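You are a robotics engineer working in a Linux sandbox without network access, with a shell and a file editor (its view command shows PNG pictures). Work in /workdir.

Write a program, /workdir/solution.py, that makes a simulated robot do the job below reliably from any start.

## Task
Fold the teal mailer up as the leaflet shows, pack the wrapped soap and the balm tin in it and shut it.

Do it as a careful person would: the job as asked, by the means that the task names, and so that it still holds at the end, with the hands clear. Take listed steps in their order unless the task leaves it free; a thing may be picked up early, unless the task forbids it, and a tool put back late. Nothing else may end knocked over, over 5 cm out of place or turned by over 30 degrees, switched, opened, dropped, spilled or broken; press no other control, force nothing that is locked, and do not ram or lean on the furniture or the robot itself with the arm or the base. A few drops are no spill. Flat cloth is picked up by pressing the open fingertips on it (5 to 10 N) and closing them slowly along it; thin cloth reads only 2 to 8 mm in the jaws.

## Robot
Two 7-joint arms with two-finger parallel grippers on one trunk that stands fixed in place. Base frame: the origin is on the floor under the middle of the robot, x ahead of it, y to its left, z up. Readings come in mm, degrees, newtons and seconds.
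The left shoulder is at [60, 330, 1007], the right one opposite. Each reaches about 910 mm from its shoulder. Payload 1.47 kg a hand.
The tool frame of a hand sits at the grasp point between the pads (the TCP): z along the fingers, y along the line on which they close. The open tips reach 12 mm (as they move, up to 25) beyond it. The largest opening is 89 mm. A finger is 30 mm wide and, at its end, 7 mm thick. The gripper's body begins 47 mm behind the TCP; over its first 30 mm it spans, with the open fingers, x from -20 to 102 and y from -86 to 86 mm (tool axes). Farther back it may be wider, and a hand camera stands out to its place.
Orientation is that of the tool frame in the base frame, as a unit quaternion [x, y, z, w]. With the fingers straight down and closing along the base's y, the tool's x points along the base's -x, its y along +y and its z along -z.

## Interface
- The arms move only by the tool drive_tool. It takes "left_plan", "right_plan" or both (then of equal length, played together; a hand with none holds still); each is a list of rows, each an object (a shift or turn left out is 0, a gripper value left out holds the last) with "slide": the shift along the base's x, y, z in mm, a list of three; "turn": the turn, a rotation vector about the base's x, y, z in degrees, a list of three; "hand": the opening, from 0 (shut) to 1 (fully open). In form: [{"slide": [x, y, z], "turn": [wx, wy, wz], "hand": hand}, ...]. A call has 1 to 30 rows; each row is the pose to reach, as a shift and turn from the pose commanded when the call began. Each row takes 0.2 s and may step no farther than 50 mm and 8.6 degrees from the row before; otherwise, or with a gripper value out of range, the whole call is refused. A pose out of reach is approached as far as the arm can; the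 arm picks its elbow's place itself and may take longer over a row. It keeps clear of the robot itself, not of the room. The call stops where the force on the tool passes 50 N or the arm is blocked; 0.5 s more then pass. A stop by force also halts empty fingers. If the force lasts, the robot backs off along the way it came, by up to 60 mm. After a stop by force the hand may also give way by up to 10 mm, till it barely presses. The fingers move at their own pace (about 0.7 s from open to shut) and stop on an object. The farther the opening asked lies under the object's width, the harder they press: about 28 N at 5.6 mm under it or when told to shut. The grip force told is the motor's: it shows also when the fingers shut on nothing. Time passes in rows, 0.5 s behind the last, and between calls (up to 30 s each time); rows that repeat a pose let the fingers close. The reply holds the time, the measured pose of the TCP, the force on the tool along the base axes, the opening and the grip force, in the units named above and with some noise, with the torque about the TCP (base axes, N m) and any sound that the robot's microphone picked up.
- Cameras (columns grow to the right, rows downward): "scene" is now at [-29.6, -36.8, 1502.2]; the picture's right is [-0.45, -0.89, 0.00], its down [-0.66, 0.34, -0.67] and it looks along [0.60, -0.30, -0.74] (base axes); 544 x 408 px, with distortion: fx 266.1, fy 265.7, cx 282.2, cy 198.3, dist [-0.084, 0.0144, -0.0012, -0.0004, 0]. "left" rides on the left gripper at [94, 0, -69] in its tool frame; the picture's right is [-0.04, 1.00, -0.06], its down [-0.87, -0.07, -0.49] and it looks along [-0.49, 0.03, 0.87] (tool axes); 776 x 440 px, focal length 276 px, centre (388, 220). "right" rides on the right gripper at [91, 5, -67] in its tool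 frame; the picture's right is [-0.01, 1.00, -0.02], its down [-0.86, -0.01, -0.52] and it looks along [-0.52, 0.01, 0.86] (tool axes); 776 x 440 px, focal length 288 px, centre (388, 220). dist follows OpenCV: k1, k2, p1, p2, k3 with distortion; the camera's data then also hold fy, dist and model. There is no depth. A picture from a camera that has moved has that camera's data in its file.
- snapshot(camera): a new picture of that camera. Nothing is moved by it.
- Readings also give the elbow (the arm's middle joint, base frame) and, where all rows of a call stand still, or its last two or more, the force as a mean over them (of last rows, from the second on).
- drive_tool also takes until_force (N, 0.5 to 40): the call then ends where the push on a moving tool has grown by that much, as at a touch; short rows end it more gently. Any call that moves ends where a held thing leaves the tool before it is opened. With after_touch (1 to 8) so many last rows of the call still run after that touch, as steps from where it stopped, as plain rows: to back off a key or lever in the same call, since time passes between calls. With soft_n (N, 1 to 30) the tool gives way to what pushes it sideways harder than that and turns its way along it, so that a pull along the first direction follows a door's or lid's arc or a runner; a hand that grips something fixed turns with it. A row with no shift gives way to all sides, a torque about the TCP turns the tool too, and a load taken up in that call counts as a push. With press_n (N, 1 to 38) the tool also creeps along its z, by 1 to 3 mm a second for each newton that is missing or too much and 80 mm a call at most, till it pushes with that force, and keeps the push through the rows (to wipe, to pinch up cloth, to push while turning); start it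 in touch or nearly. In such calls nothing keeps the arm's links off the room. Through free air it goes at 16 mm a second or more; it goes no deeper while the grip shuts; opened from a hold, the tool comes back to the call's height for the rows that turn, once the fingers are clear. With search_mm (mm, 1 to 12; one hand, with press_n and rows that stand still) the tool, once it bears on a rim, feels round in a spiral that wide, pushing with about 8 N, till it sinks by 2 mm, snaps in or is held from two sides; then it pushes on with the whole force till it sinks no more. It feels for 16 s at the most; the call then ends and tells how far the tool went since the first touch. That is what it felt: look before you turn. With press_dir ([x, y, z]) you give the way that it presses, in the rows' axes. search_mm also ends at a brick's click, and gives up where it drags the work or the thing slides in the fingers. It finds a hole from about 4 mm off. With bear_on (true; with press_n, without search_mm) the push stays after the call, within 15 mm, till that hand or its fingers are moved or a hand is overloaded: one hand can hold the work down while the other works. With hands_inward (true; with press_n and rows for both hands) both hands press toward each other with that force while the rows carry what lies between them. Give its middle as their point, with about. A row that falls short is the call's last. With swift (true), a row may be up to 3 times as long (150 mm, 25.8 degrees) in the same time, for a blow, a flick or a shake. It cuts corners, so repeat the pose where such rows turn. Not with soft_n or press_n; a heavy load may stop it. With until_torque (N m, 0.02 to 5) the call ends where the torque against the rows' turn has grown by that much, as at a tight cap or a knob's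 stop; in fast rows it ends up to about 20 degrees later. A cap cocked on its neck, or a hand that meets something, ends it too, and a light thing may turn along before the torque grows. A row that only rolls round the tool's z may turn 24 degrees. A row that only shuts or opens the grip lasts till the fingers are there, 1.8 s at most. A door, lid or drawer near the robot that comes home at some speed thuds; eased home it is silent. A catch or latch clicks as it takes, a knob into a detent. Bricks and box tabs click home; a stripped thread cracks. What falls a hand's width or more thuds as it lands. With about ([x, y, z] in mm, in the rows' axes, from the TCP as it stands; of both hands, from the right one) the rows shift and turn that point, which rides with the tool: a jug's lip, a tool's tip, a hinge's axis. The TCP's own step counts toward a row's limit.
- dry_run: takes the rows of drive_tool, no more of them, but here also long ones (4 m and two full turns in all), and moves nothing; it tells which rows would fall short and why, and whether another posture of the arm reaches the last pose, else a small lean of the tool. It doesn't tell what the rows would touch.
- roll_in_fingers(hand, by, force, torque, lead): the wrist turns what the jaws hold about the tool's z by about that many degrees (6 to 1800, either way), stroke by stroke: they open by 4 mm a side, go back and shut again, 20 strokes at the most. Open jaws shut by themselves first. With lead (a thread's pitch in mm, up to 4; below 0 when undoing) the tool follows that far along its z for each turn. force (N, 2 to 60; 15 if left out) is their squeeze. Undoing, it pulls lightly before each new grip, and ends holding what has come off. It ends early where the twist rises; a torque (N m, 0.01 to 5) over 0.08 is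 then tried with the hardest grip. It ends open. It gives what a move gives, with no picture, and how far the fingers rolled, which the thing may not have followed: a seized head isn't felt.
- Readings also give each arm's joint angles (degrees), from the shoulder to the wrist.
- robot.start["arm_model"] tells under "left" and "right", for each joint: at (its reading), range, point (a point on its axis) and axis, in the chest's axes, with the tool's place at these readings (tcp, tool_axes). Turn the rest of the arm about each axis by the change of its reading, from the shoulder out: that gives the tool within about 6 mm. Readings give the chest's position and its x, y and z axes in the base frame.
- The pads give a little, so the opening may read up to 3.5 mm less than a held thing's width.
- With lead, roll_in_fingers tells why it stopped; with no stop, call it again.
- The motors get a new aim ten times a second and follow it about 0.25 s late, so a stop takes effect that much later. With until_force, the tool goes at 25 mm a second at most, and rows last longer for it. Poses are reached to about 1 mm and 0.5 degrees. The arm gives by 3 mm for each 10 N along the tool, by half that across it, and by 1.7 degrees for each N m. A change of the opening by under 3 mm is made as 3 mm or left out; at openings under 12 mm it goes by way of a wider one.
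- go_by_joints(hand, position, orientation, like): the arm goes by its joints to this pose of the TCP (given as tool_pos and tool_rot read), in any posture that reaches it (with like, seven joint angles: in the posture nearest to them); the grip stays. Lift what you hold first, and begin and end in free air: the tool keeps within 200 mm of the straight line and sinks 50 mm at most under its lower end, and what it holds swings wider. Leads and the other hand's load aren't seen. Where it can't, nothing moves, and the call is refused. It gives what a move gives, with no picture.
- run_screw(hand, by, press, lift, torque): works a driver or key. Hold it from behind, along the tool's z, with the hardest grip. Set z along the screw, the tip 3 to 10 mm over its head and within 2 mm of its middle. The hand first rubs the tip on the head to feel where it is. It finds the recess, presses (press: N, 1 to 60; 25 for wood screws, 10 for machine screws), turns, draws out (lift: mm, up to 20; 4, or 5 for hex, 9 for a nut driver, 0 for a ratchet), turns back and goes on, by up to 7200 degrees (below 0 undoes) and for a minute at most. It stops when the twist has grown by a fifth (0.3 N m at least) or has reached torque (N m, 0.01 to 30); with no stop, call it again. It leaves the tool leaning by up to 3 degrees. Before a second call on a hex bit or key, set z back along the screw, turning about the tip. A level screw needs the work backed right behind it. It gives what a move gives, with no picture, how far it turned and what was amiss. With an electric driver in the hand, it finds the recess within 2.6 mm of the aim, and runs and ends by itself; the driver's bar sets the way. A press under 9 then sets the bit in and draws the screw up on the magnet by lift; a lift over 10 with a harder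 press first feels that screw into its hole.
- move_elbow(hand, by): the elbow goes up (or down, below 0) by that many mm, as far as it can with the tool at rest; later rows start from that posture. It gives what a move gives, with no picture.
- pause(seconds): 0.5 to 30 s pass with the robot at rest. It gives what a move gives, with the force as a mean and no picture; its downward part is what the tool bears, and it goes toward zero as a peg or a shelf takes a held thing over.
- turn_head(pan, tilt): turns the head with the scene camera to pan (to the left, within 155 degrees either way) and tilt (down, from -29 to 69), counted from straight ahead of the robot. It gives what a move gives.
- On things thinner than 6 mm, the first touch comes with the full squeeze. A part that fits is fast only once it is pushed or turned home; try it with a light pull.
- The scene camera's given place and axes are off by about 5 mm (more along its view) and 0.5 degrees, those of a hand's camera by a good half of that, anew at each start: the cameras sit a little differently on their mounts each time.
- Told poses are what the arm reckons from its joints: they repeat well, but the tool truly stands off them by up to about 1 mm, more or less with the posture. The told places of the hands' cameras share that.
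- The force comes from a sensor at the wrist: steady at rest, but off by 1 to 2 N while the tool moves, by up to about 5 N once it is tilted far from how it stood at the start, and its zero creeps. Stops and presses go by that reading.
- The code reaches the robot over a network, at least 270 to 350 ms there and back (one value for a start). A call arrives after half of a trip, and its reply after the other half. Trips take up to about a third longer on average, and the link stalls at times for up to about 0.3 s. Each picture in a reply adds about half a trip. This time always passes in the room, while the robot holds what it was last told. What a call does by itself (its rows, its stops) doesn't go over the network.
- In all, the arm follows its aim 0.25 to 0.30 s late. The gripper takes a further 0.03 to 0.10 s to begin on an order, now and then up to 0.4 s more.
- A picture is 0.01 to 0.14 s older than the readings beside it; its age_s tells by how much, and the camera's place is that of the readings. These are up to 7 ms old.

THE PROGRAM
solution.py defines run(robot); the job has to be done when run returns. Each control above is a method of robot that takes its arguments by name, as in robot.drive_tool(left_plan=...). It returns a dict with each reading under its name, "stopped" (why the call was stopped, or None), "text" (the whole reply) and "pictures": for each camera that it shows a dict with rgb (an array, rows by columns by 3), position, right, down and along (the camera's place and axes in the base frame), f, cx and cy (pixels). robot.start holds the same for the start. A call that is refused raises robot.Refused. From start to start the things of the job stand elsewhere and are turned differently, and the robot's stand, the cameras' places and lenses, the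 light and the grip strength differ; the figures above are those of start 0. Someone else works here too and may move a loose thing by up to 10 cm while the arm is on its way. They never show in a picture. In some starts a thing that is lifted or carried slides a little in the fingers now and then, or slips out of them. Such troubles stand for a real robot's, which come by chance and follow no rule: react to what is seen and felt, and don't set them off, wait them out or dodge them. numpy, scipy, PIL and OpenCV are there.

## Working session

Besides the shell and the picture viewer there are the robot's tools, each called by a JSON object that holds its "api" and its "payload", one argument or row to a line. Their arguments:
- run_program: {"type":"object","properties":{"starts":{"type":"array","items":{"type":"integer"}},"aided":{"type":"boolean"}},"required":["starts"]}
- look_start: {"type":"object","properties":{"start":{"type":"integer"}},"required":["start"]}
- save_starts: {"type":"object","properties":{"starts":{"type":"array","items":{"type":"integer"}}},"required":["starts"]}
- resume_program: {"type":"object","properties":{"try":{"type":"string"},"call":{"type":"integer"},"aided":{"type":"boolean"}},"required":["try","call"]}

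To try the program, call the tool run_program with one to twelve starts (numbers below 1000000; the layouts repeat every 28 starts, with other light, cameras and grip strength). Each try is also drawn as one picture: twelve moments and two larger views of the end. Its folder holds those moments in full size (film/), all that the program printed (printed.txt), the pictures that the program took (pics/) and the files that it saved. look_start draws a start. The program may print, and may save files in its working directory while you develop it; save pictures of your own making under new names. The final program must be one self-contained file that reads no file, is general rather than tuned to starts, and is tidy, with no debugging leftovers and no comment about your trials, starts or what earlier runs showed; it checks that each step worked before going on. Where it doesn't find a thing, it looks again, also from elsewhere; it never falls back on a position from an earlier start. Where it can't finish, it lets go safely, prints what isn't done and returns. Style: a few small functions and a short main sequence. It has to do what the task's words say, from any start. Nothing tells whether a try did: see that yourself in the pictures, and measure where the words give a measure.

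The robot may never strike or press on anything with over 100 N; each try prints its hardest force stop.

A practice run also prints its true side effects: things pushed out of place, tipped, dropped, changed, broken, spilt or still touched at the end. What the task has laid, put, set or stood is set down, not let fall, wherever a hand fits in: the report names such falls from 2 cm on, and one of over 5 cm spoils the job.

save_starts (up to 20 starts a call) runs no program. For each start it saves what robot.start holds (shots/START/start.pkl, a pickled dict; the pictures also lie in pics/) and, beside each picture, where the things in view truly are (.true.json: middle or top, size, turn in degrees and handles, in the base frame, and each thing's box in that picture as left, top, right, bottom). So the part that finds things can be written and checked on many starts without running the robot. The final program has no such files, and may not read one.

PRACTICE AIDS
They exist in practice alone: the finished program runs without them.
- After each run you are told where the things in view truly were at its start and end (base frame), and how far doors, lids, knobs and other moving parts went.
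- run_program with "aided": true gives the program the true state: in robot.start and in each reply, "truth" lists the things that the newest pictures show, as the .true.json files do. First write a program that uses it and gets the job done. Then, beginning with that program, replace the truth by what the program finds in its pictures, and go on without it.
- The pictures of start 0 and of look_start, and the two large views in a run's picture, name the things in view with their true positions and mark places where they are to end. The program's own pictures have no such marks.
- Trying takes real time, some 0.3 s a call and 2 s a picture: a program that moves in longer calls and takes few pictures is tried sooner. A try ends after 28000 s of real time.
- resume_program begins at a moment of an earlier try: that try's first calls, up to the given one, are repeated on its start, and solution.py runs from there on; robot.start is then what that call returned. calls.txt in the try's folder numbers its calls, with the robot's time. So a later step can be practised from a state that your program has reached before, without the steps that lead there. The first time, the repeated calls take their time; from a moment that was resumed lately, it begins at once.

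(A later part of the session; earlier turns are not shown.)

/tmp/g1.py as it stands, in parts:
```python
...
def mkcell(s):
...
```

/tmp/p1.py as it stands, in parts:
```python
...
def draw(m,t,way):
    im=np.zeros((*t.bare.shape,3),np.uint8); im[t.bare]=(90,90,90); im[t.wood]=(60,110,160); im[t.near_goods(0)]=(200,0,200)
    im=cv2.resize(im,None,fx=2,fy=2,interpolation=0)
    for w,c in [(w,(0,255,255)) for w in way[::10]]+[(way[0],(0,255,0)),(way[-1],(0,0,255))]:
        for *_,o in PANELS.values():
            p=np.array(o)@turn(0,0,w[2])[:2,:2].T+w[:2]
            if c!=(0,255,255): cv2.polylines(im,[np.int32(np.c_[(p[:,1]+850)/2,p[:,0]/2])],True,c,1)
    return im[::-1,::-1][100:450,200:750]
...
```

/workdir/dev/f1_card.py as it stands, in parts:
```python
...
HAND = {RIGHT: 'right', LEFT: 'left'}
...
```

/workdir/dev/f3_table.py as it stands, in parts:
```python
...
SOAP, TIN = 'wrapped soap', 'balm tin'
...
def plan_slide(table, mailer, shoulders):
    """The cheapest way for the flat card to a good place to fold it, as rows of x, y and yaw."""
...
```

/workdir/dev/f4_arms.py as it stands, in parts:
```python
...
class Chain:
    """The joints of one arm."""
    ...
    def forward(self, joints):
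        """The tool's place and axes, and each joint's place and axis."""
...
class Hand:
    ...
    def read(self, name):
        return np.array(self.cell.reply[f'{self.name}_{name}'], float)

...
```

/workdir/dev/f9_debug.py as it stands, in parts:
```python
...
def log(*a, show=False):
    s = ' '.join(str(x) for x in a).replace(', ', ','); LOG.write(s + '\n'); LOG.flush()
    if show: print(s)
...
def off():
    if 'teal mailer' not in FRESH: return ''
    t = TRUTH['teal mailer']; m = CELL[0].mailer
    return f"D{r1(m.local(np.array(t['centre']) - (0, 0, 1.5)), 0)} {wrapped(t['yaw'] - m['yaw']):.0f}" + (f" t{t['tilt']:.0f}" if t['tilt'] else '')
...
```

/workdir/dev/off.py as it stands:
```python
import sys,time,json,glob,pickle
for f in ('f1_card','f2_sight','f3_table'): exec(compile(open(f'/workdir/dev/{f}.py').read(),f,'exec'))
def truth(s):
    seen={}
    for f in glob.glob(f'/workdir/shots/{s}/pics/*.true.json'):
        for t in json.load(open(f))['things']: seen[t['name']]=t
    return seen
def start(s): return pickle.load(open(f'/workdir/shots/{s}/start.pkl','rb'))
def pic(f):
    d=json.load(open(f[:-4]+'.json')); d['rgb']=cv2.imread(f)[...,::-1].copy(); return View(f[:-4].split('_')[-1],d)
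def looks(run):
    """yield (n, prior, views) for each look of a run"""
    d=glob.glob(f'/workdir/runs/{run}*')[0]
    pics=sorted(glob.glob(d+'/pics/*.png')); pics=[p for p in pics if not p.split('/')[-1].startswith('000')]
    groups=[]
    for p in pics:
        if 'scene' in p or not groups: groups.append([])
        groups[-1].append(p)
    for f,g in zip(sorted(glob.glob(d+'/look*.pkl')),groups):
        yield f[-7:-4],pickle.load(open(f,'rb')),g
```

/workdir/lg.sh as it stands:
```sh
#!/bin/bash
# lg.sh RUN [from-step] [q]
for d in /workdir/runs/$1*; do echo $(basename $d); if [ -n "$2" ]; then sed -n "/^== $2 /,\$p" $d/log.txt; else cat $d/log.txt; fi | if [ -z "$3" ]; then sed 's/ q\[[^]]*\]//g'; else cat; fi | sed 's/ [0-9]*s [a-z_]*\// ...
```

```bash
cd /workdir && cat /tmp/p1.py; python3 /tmp/p1.py 080_start13; ls -t /tmp/*.png | head -3
```

```text
exec(open('/workdir/dev/off.py').read())
def load(run,i):
    S=pickle.load(open(glob.glob(f'/workdir/runs/{run}*/step{i}.pkl')[0],'rb'))
    m=Mailer(); m.state,m.spread=S['mailer']; t=Table(); t.__dict__.update(S['table']); t.goods={n:Item(*v) for n,v in S['goods'].items()}
    sh={k:np.array(S['start']['chest position'])+S['start']['arm_model'][HAND[k]]['point'][0] for k in HAND}
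    return m,t,sh
def draw(m,t,way):
    im=np.zeros((*t.bare.shape,3),np.uint8); im[t.bare]=(90,90,90); im[t.wood]=(60,110,160); im[t.near_goods(0)]=(200,0,200)
    im=cv2.resize(im,None,fx=2,fy=2,interpolation=0)
    for w,c in [(w,(0,255,255)) for w in way[::10]]+[(way[0],(0,255,0)),(way[-1],(0,0,255))]:
        for *_,o in PANELS.values():
            p=np.array(o)@turn(0,0,w[2])[:2,:2].T+w[:2]
            if c!=(0,255,255): cv2.polylines(im,[np.int32(np.c_[(p[:,1]+850)/2,p[:,0]/2])],True,c,1)
    return im[::-1,::-1][100:450,200:750]
if __name__=='__main__':
  ims=[]
  for i in (2,3):
    m,t,sh=load(sys.argv[1],i); way=plan_slide(t,m,sh); print(len(way),way[[0,-1]].round(),sh,t.corner,heading(t.axes[:,0])); ims.append(draw(m,t,way))
  cv2.imwrite('/tmp/v.png',np.hstack(ims))
75 [[ 489. -285.   18.]
 [ 463. -185. -118.]] {1: array([  60. , -330. , 1007.1]), -1: array([  60. ,  330. , 1007.1])} [ 232.8372856  -653.67980493    0.        ] 1.0
3 [[ 466. -183. -114.]
 [ 460. -180. -118.]] {1: array([  60. , -330. , 1007.1]), -1: array([  60. ,  330. , 1007.1])} [ 232.8372856  -653.67980493    0.        ] 1.0
/tmp/v.png
/tmp/a.png
/tmp/lay.png
```

View /tmp/v.png

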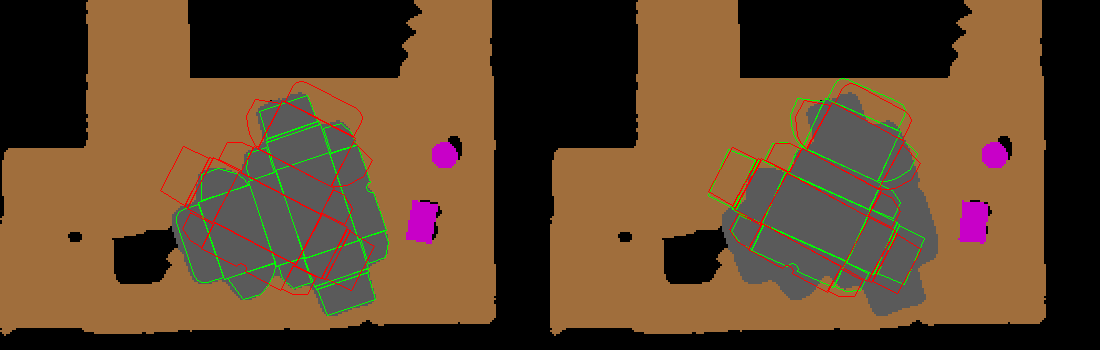

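View /workdir/runs/080_start13/film.png

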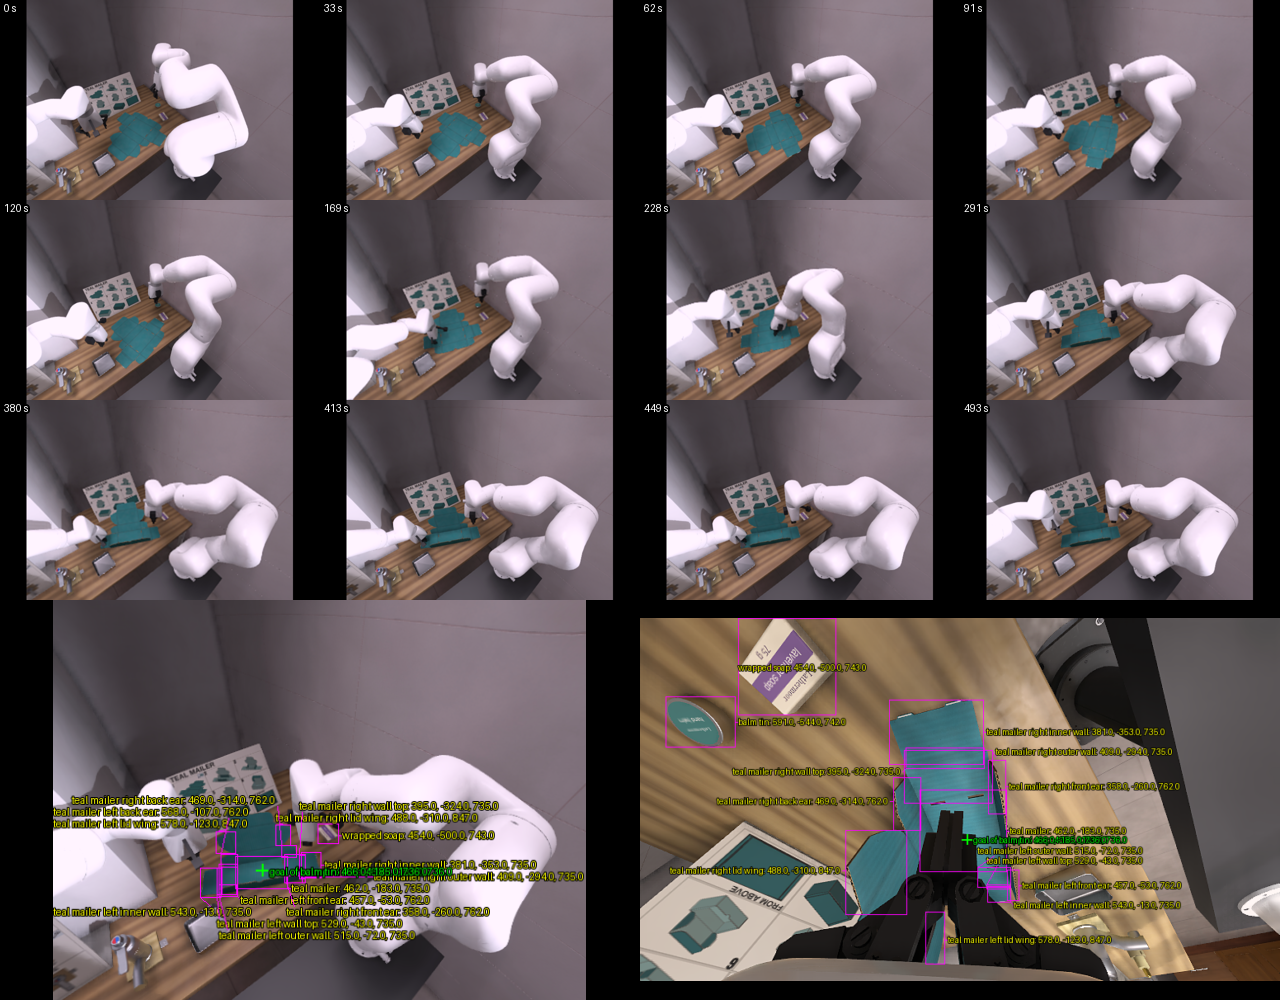

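```bash
cd /workdir && cat > dev/margins.py <<'E'
exec(open('/workdir/dev/off.py').read()); exec(open('/workdir/dev/f4_arms.py').read())
import collections
C={k:Chain(start(0),k) for k in HAND}
T=collections.defaultdict(list)
for pre in sys.argv[1:]:
  for d in sorted(glob.glob(f'/workdir/runs/{pre}*')):
    st='?'
    for l in open(d+'/log.txt'):
        if l.startswith('=='): st=l.split()[1]
        if not l.startswith('#'): continue
        for h,q in re.findall(r' ([lr])\[[^]]*\] F\S* o\d+ q\[([^]]*)\]',l):
            q=np.array(q.split(','),float); k=1 if h=='r' else -1
            P=C[k].forward(q)[2]
            T[int(st),l.split()[2],h].append((d.split('start')[-1],l.split()[0],q,P[3:6,1].min()))
for key,v in sorted(T.items()):
    bad=[f"{s}{n}:q3={q[2]:.0f},q4={q[3]:.0f},q7={q[6]:.0f},y={y:.0f}" for s,n,q,y in v if abs(q[6])>168 or abs(q[2])>35 or q[3]>165 or y<-500]
    if bad: print(*key,*bad[:3])
E
python3 dev/margins.py 080_start2 080_start3 080_start17
```

```text
3 fold_front/pry:984 r 3#45:q3=37,q4=115,q7=-164,y=-274 3#46:q3=38,q4=109,q7=-165,y=-277
3 fold_front/pry:986 r 3#48:q3=38,q4=118,q7=-164,y=-284
3 park/swing:662 r 3#31:q3=23,q4=85,q7=-175,y=-286
3 park/travel:655 r 3#55:q3=33,q4=84,q7=-175,y=-301
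4 park/travel:655 r 3#63:q3=33,q4=85,q7=-175,y=-305
6 fold_ears/fold_ear:1052 r 17#129:q3=2,q4=166,q7=77,y=-328
10 lock_side/stand_outer_wall:1118 r 2#268:q3=-9,q4=146,q7=-170,y=-362 17#236:q3=-8,q4=150,q7=-170,y=-371 17#270:q3=-7,q4=150,q7=-170,y=-376
12 come_down/travel:655 r 17#330:q3=-22,q4=140,q7=-152,y=-515
12 pack/pick_up:1281 r 17#335:q3=-19,q4=146,q7=-162,y=-504
12 pack/travel:655 l 3#276:q3=-3,q4=123,q7=-172,y=331
12 pick_up/come_down:1251 r 17#332:q3=-23,q4=145,q7=-155,y=-509 17#334:q3=-21,q4=147,q7=-160,y=-501
12 pick_up/grip:639 r 17#336:q3=-19,q4=147,q7=-162,y=-501
12 set_down/rise:647 r 17#337:q3=-22,q4=140,q7=-152,y=-515
13 pack/travel:655 l 24#369:q3=1,q4=105,q7=-169,y=156 3#319:q3=-3,q4=123,q7=-172,y=331 3#355:q3=-3,q4=123,q7=-172,y=331
```

```bash
cd /workdir; ./lg.sh 080_start24 12 | head -32; echo; ./lg.sh 080_start3 13 | head -36; cat runs/080_start24/printed.txt | cut -c1-200
```

```text
080_start24
== 12 pack the wrapped soap call 311
#313 grip:639 r[89.2,-8.9,25.9] F[-0.1,-0.2,0.7] o22  D[-1,0,0] -0
  look319 [503.4,-126.9,742.0,-102.0]  c0.04 |  D[-1,-1,0] -0
#327 come_down:1251 r[277.4,157.1,73.4] F[-0.8,-0.5,0.0] o69  D[-1,-1,0] -0
#329 come_down:1251 r[276.0,157.5,26.2] F[-0.8,-0.5,0.0] o69  D[-1,-1,0] -0
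#330 pick_up:1281 r[276.4,157.3,3.7] F[-0.9,-0.5,0.2] o69  D[-1,-1,0] -0
#331 grip:639 r[276.0,157.6,4.4] F[-0.6,-0.4,-0.1] o44  D[-1,-1,0] -0
#333 grip:639 r[276.1,157.4,4.6] F[-0.7,-0.6,0.1] o54  D[-1,-1,0] -0
  look341 [503.5,-127.6,742.0,-102.4]  c0.03 |  D[-1,-1,0] 0
#349 come_down:1251 r[335.6,117.5,74.0] F[-1.0,-0.4,0.2] o70  D[-1,-1,0] 0
#351 come_down:1251 r[334.5,117.9,26.2] F[-0.6,-0.4,0.1] o70  D[-1,-1,0] 0
#352 pick_up:1281 r[334.4,118.6,4.1] F[-0.6,-0.4,0.2] o70  D[-1,-1,0] 0
#353 grip:639 r[334.2,118.9,5.2] F[-0.8,-0.5,0.1] o54  D[-1,-1,0] 0
#357 set_down:1298 r[-21.0,0.3,76.5] F[0.4,0.1,-0.1] o54  D[-1,-1,0] 0
#358 set_down:1300 r[-33.8,3.7,21.9] F[0.4,0.1,0.1] o54  D[-1,-1,0] 0
#359 touch:644 r[-34.0,3.3,9.4] F[0.1,0.3,2.6] o54  D[-1,-1,0] 0
#360 grip:639 r[-32.7,2.8,8.4] F[2.0,-2.2,6.7] o62  D[-1,-1,0] 0
#361 set_down:1308 r[-19.6,-10.5,99.8] F[0.6,0.2,0.7] o61  D[-1,-1,0] 0
== 13 pack the balm tin call 364
  look370 [503.2,-127.3,742.0,-101.9]  c0.04 |  D[0,0,0] -0
  look375 [503.4,-126.8,742.0,-102.4]  c0.13 |  D[0,0,0] 0
  look380 [503.5,-127.2,742.0,-101.9]  c0.03 |  D[0,-1,0] -0
  look385 [503.3,-127.0,742.0,-102.3]  c0.04 |  D[0,0,0] 0
  look390 [503.2,-127.9,742.0,-102.2]  c0.04 |  D[-1,0,0] 0
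#398 come_down:1251 r[291.7,282.3,76.6] F[-0.9,-0.7,-0.1] o74  D[-1,0,0] 0
#400 come_down:1251 r[292.0,282.5,29.5] F[-0.9,-0.5,0.1] o74  D[-1,0,0] 0
#401 pick_up:1281 r[291.6,282.6,6.8] F[-0.8,-0.5,0.1] o74  D[-1,0,0] 0
#402 grip:639 r[290.4,282.3,9.4] F[-1.0,0.0,1.2] o56  D[-1,0,0] 0
#406 set_down:1298 r[27.0,0.0,76.8] F[-0.6,-0.4,0.0] o56  D[-1,0,0] 0
#407 set_down:1300 r[39.5,2.7,30.8] F[-0.5,-0.3,0.1] o56  D[-1,0,0] 0
#408 touch:644 r[39.0,2.8,19.5] F[-0.3,-0.5,0.7] o56  D[-1,0,0] 0

080_start3
== 13 pack the balm tin call 314
  look320 [557.0,86.8,735.7,-82.1]  c0.05 |  D[1,0,0] 0
#328 come_down:1251 r[158.8,274.2,88.5] F[0.2,0.2,-0.9] o0  D[1,0,0] 0
#330 come_down:1251 r[158.4,274.4,41.5] F[0.5,-0.2,-0.9] o0  D[1,0,0] 0
#331 touch:644 r[158.0,274.5,21.3] F[0.2,0.4,-0.2] o0  D[1,0,0] 0
#332 draw_out:1274 r[171.1,212.4,21.2] F[0.1,0.5,4.9] o0  D[1,0,0] 0
  look334 [557.3,85.6,735.6,-82.2]  c0.05 |  D[0,0,0] 0
#342 come_down:1251 r[170.7,209.1,77.7] F[0.1,0.2,0.1] o73  D[0,0,0] 0
#344 come_down:1251 r[172.1,208.3,28.7] F[0.4,0.0,-0.3] o73  D[0,0,0] 0
#345 pick_up:1281 r[171.3,208.2,7.1] F[0.4,0.5,-0.4] o73  D[0,0,0] 0
#346 grip:639 r[171.3,207.7,8.5] F[0.6,-0.3,0.4] o58  D[0,0,0] 0
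  !#347 set_down/rise:647 stopped in row 5 (right hand): the held thing left the tool; the commanded pose is now the measured one
#349 grip:639 r[171.7,208.1,110.9] F[0.3,0.0,-0.2] o56  D[0,0,0] 0
  look356 [556.9,87.0,735.6,-82.3]  c0.04 |  D[1,0,0] 0
#364 come_down:1251 r[166.3,210.6,77.1] F[0.7,-0.3,-0.4] o73  D[1,0,0] 0
#366 come_down:1251 r[166.7,209.6,29.4] F[-0.1,0.0,-0.1] o73  D[1,0,0] 0
#367 pick_up:1281 r[166.5,210.0,7.2] F[0.3,0.2,-0.3] o73  D[1,0,0] 0
#368 grip:639 r[166.9,209.6,8.7] F[0.3,0.0,-0.7] o58  D[1,0,0] 0
#372 set_down:1298 r[26.0,-0.5,77.0] F[0.1,-0.5,-0.9] o58  D[1,0,0] 0
#373 set_down:1300 r[38.1,3.9,29.9] F[-0.1,-0.7,-0.7] o58  D[1,0,0] 0
#374 touch:644 r[38.1,3.7,16.4] F[0.1,-0.6,-0.5] o58  D[1,0,0] 0
#375 grip:639 r[38.4,4.1,15.2] F[0.3,-0.6,1.4] o65  D[0,0,0] 0
#376 set_down:1308 r[24.9,-10.6,100.6] F[-0.5,-0.3,-0.1] o65  D[0,0,0] 0
== 14 fold the right wing call 379
  look383 [557.1,87.0,735.7,-82.3]  c0.05 |  D[0,0,0] 0
#390 hold_wall:914 l[90.4,-32.9,42.0] F[0.2,0.9,0.3] o30  D[0,0,0] 0
#391 grip:639 l[89.9,-33.0,42.2] F[0.4,0.8,2.8] o10  D[1,0,0] 0
  look391 [556.9,86.7,735.6,-82.2]  c0.06 |  D[1,0,0] 0
#395 fold_wing:1347 r[119.7,91.9,103.0] F[0.2,0.1,0.0] o0 H[0,1,4]  D[1,0,0] 0
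#396 fold_wing:1349 r[68.7,3.1,102.6] F[1.7,-0.9,0.6] o0 H[2,-1,4] l=2 rlw=118 D[0,0,0] 0
#397 fold_wing:1349 r[59.1,9.1,103.6] F[1.5,-0.6,0.3] o0 H[2,1,3] rlw=131 D[0,0,0] 0
#398 fold_wing:1350 H[2,0,5] l=-1 rlw=128 D[0,0,0] 0
#399 fold_wing:1351 r[130.0,-15.4,130.2] F[0.3,-0.2,0.1] o0 H[1,0,2] rlw=75 D[1,0,0] 0
  look400 [557.0,87.2,735.6,-82.1]  c0.08 |  D[1,0,0] 0
== 15 fold the left wing call 403
  !#51 slide_stroke/rise:647 stopped in row 3 (right hand): the held thing left the tool; the commanded pose is now the measured one
  !#65 slide_stroke/rise:647 stopped in row 3 (right hand): the held thing left the tool; the commanded pose is now the measured one
  !#122 raise_back/swing:969 stopped in row 19 (right hand): the held thing left the tool; the commanded pose is now the measured one
12 pack: the wrapped soap is not between the fingers
END ALL #525 bw=91 fw=89 lbe=90 lfe=90 liw=88 llw=89 low=90 lwt=91 l=92 rbe=90 rfe=90 riw=92 rlw=89 row=90 rwt=88 tf=88 D[-1,0,0] 0
```

```bash
cd /workdir && ./lg.sh 080_start17 10 | head -48; echo; sed -n '/^== 8 /,/^== 9 /p' runs/080_start2/log.txt | sed 's/ q\[[^]]*\]//g; s/ [0-9]*s [a-z_]*\// /' | grep -v -e travel: -e rise: -e swing: | cut -c1-170 | head -24
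```

```text
080_start17
== 10 lock the right inner wall call 216
#218 carry:925 l[89.7,2.5,-20.5] F[0.8,-0.4,3.7] o3  D[0,1,-42] 1
#219 grip:639 l[89.7,2.1,20.3] F[0.1,0.5,0.3] o22 lbe=79 lfe=79 D[0,0,0] 1
  look225 [508.8,-192.6,734.3,-106.3]  c0.13 |  D[0,-1,0] 0
#230 touch:644 l[98.5,-1.1,58.9] F[0.2,0.4,1.3] o50  D[0,-1,0] 0
#231 hold_upright:896 l[88.8,1.5,46.8] F[0.3,-1.4,10.5] o13 bw=90 fw=91 lbe=87 lfe=87 l=-5 D[0,-1,0] 0
#232 hold_upright:898 l[89.5,0.1,47.5] F[-0.4,0.0,5.0] o20  D[0,-1,0] 0
#233 hold_upright:899 l[89.4,1.6,47.2] F[1.0,-0.3,9.2] o20  D[0,-1,0] 0
  look233 [510.0,-192.1,734.3,-106.5] fw:82/90 lfe:79/87 lbe:77/86 c0.04 |  D[0,-2,0] 1
#236 stand_outer_wall:1118 r[206.9,-12.0,54.6] F[-0.3,0.3,0.0] o0 H[1,0,9] row=46 D[0,-2,0] 1
#237 stand_outer_wall:1120 r[125.2,-15.5,106.0] F[0.4,0.4,0.4] o45 H[1,0,9] rfe=89 row=87 D[0,-2,0] 1
#238 roll_inner_wall:1132 r[78.2,-12.5,67.4] F[0.3,1.1,2.3] o45 H[1,0,8] rbe=90 riw=12 row=90 rwt=74 D[0,-1,0] 1
#239 roll_inner_wall:1134 r[74.8,-11.0,46.3] F[0.2,-0.6,3.2] o45 H[1,0,8] rwt=99 D[0,-1,0] 1
#240 roll_inner_wall:1137 l[88.4,-0.7,46.1] F[0.0,-1.1,9.4] o21  D[0,-1,0] 1
#241 roll_inner_wall:1138 r[80.8,-9.8,30.4] F[-1.3,0.2,2.8] o30 H[0,-1,9] riw=46 D[0,-1,0] 1
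#242 roll_inner_wall:1140 r[89.5,-8.0,13.0] F[-0.8,-1.6,7.6] o10 H[0,-1,9] riw=110 rwt=70 D[0,0,0] 1
#243 roll_inner_wall:1144 r[90.0,-9.0,10.7] F[-0.4,0.4,-0.1] o12 H[0,-1,9]  D[0,-1,0] 1
#244 roll_inner_wall:1145 r[90.0,-13.0,76.2] F[-0.2,0.5,0.3] o26 H[0,-1,9]  D[0,-1,0] 1
#245 roll_inner_wall:1146 r[87.3,-13.2,70.4] F[-0.1,0.4,-0.2] o0 H[0,0,9]  D[0,0,0] 1
#246 touch:644 r[87.1,-12.9,65.4] F[0.0,0.6,0.3] o0 H[0,-1,9]  D[0,0,0] 1
#247 lock_side:1165 r[86.8,-12.7,65.0] F[1.5,-1.8,6.5] o0 H[0,-1,9] riw=108 D[0,0,0] 1
#248 lock_side:1166 r[86.7,-12.6,64.5] F[1.6,-4.7,14.4] o0 H[0,0,9]  D[0,0,0] 1
CHECK FAILED 10 lock the right inner wall #250 bw=90 fw=92 lbe=86 lfe=88 low=44 lwt=7 l=-5 rbe=90 rfe=90 riw=108 row=90 rwt=70 D[0,0,0] 1
  look259 [511.8,-192.8,734.3,-106.4] rbe:80/90 row:60/90 rwt:21/70 riw:3/108 c0.24 |  D[0,-2,0] -1
#264 touch:644 l[98.6,-0.5,57.9] F[0.4,-0.2,1.2] o50  D[0,-2,0] -1
#265 hold_upright:896 l[87.9,2.2,48.4] F[0.6,-1.6,11.7] o15 bw=90 lbe=86 l=-7 D[0,-2,0] -1
#266 hold_upright:898 l[89.3,0.6,49.2] F[-0.1,-0.4,5.7] o21 fw=89 D[-1,-1,1] -1 t1
#267 hold_upright:899 l[88.9,1.1,49.0] F[-0.3,-0.5,8.2] o21  D[-1,-1,0] -1
  look267 [512.8,-191.8,734.3,-106.6] rwt:21/70 c0.22 |  D[1,-2,0] -0
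#270 stand_outer_wall:1118 r[206.8,-12.2,54.5] F[-0.2,0.4,-0.1] o0 H[-1,1,4] l=-5 D[1,-2,0] -0
#271 stand_outer_wall:1120 r[124.5,-15.4,106.6] F[-0.5,0.5,0.2] o45 H[0,-1,8]  D[1,-2,0] -0
#272 roll_inner_wall:1132 r[77.9,-12.2,66.7] F[-0.1,0.5,0.2] o45 H[0,-1,8]  D[1,-2,0] -0
#273 roll_inner_wall:1134 r[75.0,-10.5,44.9] F[-0.4,0.4,0.0] o44 H[0,-1,9]  D[1,-2,0] -0
#274 roll_inner_wall:1137 l[87.7,-0.5,46.6] F[0.3,-0.9,8.6] o19 low=42 D[1,-2,0] -0
#275 roll_inner_wall:1138 r[81.6,-9.5,29.5] F[-0.2,0.5,-0.1] o32 H[0,-1,8] riw=106 D[1,-2,0] -0
#276 roll_inner_wall:1140 r[88.0,-8.3,10.6] F[-2.7,1.7,2.0] o9 H[1,-1,8] fw=91 riw=110 D[-1,-1,0] -0
#277 roll_inner_wall:1144 r[89.2,-8.5,9.8] F[-1.3,-0.1,-0.2] o13 H[1,-1,8] riw=105 rwt=74 D[-1,-1,0] -0
#278 roll_inner_wall:1145 r[89.7,-13.0,75.5] F[-0.4,0.8,0.1] o26 H[1,0,8]  D[-1,-1,0] -0
#279 roll_inner_wall:1146 r[86.7,-13.0,70.0] F[-0.4,0.5,0.2] o0 H[1,-1,9]  D[-1,-1,0] -0
#280 touch:644 r[86.4,-12.6,64.2] F[0.1,0.7,1.0] o0 H[1,-1,8] riw=99 rwt=80 D[-1,-1,0] -0
  !#280 lock_side/touch:644 heard: click,click
#281 lock_side:1165 r[85.7,-12.5,63.8] F[-0.6,-1.6,7.6] o0 H[1,0,8]  D[-1,-1,0] -0
#282 lock_side:1166 r[85.4,-12.5,62.8] F[0.7,-5.9,15.6] o0 H[1,0,8] riw=94 rwt=87 D[-1,-1,0] -0
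== 11 lock the left inner wall call 284
  look291 [514.1,-190.1,734.3,-107.3]  c0.02 |  D[0,-1,0] 0
#298 hold_wall:914 r[89.3,-7.3,24.6] F[-0.3,0.7,-0.1] o30  D[0,-1,0] 0
#299 grip:639 r[89.4,-7.5,24.4] F[-0.2,0.6,0.1] o10  D[0,-1,0] 0

== 8 raise the left outer wall call 169
#170 carry:925 r[90.3,2.6,19.4] F[-0.5,0.4,-0.8] o3  D[2,1,-3] -0
#171 carry:925 r[90.3,2.6,19.4] F[-0.1,0.4,-0.9] o3  D[2,1,-3] -0
  look173 [518.9,-176.1,790.6,-104.6] rfe:82/90 rbe:81/90 c0.06 |  D[0,0,-3] -0
#178 raise_side:1101 l[228.3,-8.5,-9.5] F[2.4,-0.4,0.3] o0 H[2,1,-1]  D[2,1,-3] -0
#179 raise_side:1102 l[167.4,-7.7,88.7] F[2.6,-0.6,2.6] o0 H[3,1,-3] liw=11 low=46 lwt=12 rfe=92 D[3,-1,-7] 1 t2
#180 raise_side:1102 l[75.3,-7.6,94.6] F[0.0,-0.2,0.4] o0 H[0,0,0] low=25 rfe=90 D[0,-1,-3] -0
#181 raise_side:1103 H[0,0,-1]  D[0,0,-3] -0
#182 raise_side:1104 l[220.2,-7.5,93.9] F[0.4,-0.2,0.3] o0 H[0,0,0] liw=-1 lwt=8 D[0,0,-3] -0
  look183 [518.5,-175.9,790.6,-104.8] rfe:82/90 rbe:81/90 c0.07 |  D[0,0,-3] -0
CHECK FAILED 8 raise the left outer wall #186 bw=74 fw=79 lbe=74 lfe=76 low=25 lwt=8 rbe=90 rfe=90 D[0,0,-3] -0
#188 carry:925 r[89.2,3.3,-20.7] F[-0.1,-0.1,3.3] o3  D[0,1,-43] -0
#189 grip:639 r[89.1,3.0,20.0] F[-0.4,0.6,0.2] o22 rbe=79 rfe=79 D[0,1,-1] -0
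  look194 [520.3,-175.6,748.6,-104.9]  c0.13 |  D[0,0,-1] -0
#201 hold_ears:882 r[90.3,0.5,20.6] F[-0.5,0.0,1.2] o3 bw=73 fw=79 rbe=88 rfe=88 D[-1,0,-1] -0
#202 carry:925 r[90.4,0.7,61.9] F[-0.2,0.7,-0.6] o3  D[0,0,40] -0
#203 carry:925 r[90.7,1.7,20.6] F[-0.2,0.4,-0.7] o3  D[0,0,-1] -0
  look205 [520.1,-176.4,790.6,-104.8] rfe:82/89 rbe:80/89 c0.06 |  D[0,0,-1] -0
#210 raise_side:1101 l[227.8,-7.9,-9.0] F[3.8,-0.3,2.7] o0 H[3,1,-3] liw=8 lwt=20 rbe=94 rfe=94 D[8,-1,-9] -0 t4
#211 raise_side:1102 l[165.9,-8.2,88.1] F[0.7,0.1,0.4] o0 H[1,1,-1] liw=5 low=51 lwt=16 rbe=90 rfe=90 D[1,-1,-2] 1
#212 raise_side:1102 l[75.4,-8.3,95.8] F[1.8,-0.4,0.9] o0 H[2,0,-1] lbe=93 lfe=93 liw=9 low=91 lwt=24 D[2,-2,-2] 1
#213 raise_side:1103 H[1,1,-1] H[1,0,1]  D[1,-2,-2] 1
#214 raise_side:1104 l[218.6,-8.8,93.5] F[0.2,-0.3,0.0] o0 H[0,0,-1] liw=1 low=51 lwt=11 D[1,-1,-2] 1
  look215 [519.2,-176.5,790.6,-104.6] rfe:82/90 rbe:80/90 c0.07 |  D[0,0,-2] 1
```

```bash
cd /workdir && cat > /tmp/m1.py <<'E'
exec(open('/tmp/g1.py').read().split("if __name__")[0])
exec(open('/tmp/p1.py').read().split("if __name__")[0].split('\n',1)[1])
ims=[]
for s in map(int,sys.argv[1:]):
    c,T,views=mkcell(s); way=plan_slide(c.table,c.mailer,c.shoulders); im=draw(c.mailer,c.table,way).copy()
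    cv2.putText(im,str(s),(10,30),0,1,(255,255,255),2); ims.append(im)
    print(s,way[-1].round(),[(n,np.round(t.get('centre',t.get('top'))).tolist(),np.round(t['size']).tolist()) for n,t in T.items() if not n.startswith('teal') and 'size' in t and n not in (SOAP,TIN)])
cv2.imwrite('/tmp/v.png',np.vstack([np.hstack(ims[i:i+2]) for i in range(0,len(ims),2)]))
E
python3 /tmp/m1.py 15 18 25 19
```

```text
15 [ 448. -176. -105.] [('scrap tin', [449.0, 83.0, 756.0], [114.0, 114.0, 28.0]), ('knurled top nut', [490.0, 230.0, 879.0], [25.0, 25.0, 15.0]), ('chrome handle', [458.0, 234.0, 862.0], [40.0, 105.0, 18.0]), ('chrome dome', [490.0, 230.0, 836.0], [54.0, 54.0, 30.0])]
18 [ 506. -195. -107.] [('scrap tin', [421.0, 49.0, 761.0], [117.0, 117.0, 26.0]), ('knurled top nut', [506.0, 271.0, 884.0], [25.0, 25.0, 15.0]), ('chrome handle', [473.0, 271.0, 868.0], [40.0, 105.0, 18.0])]
25 [ 430. -112. -114.] []
19 [ 497. -198. -111.] [('scrap tin', [454.0, 66.0, 750.0], [124.0, 124.0, 28.0]), ('knurled top nut', [454.0, 257.0, 872.0], [25.0, 25.0, 15.0]), ('chrome handle', [422.0, 253.0, 856.0], [40.0, 105.0, 18.0])]
```

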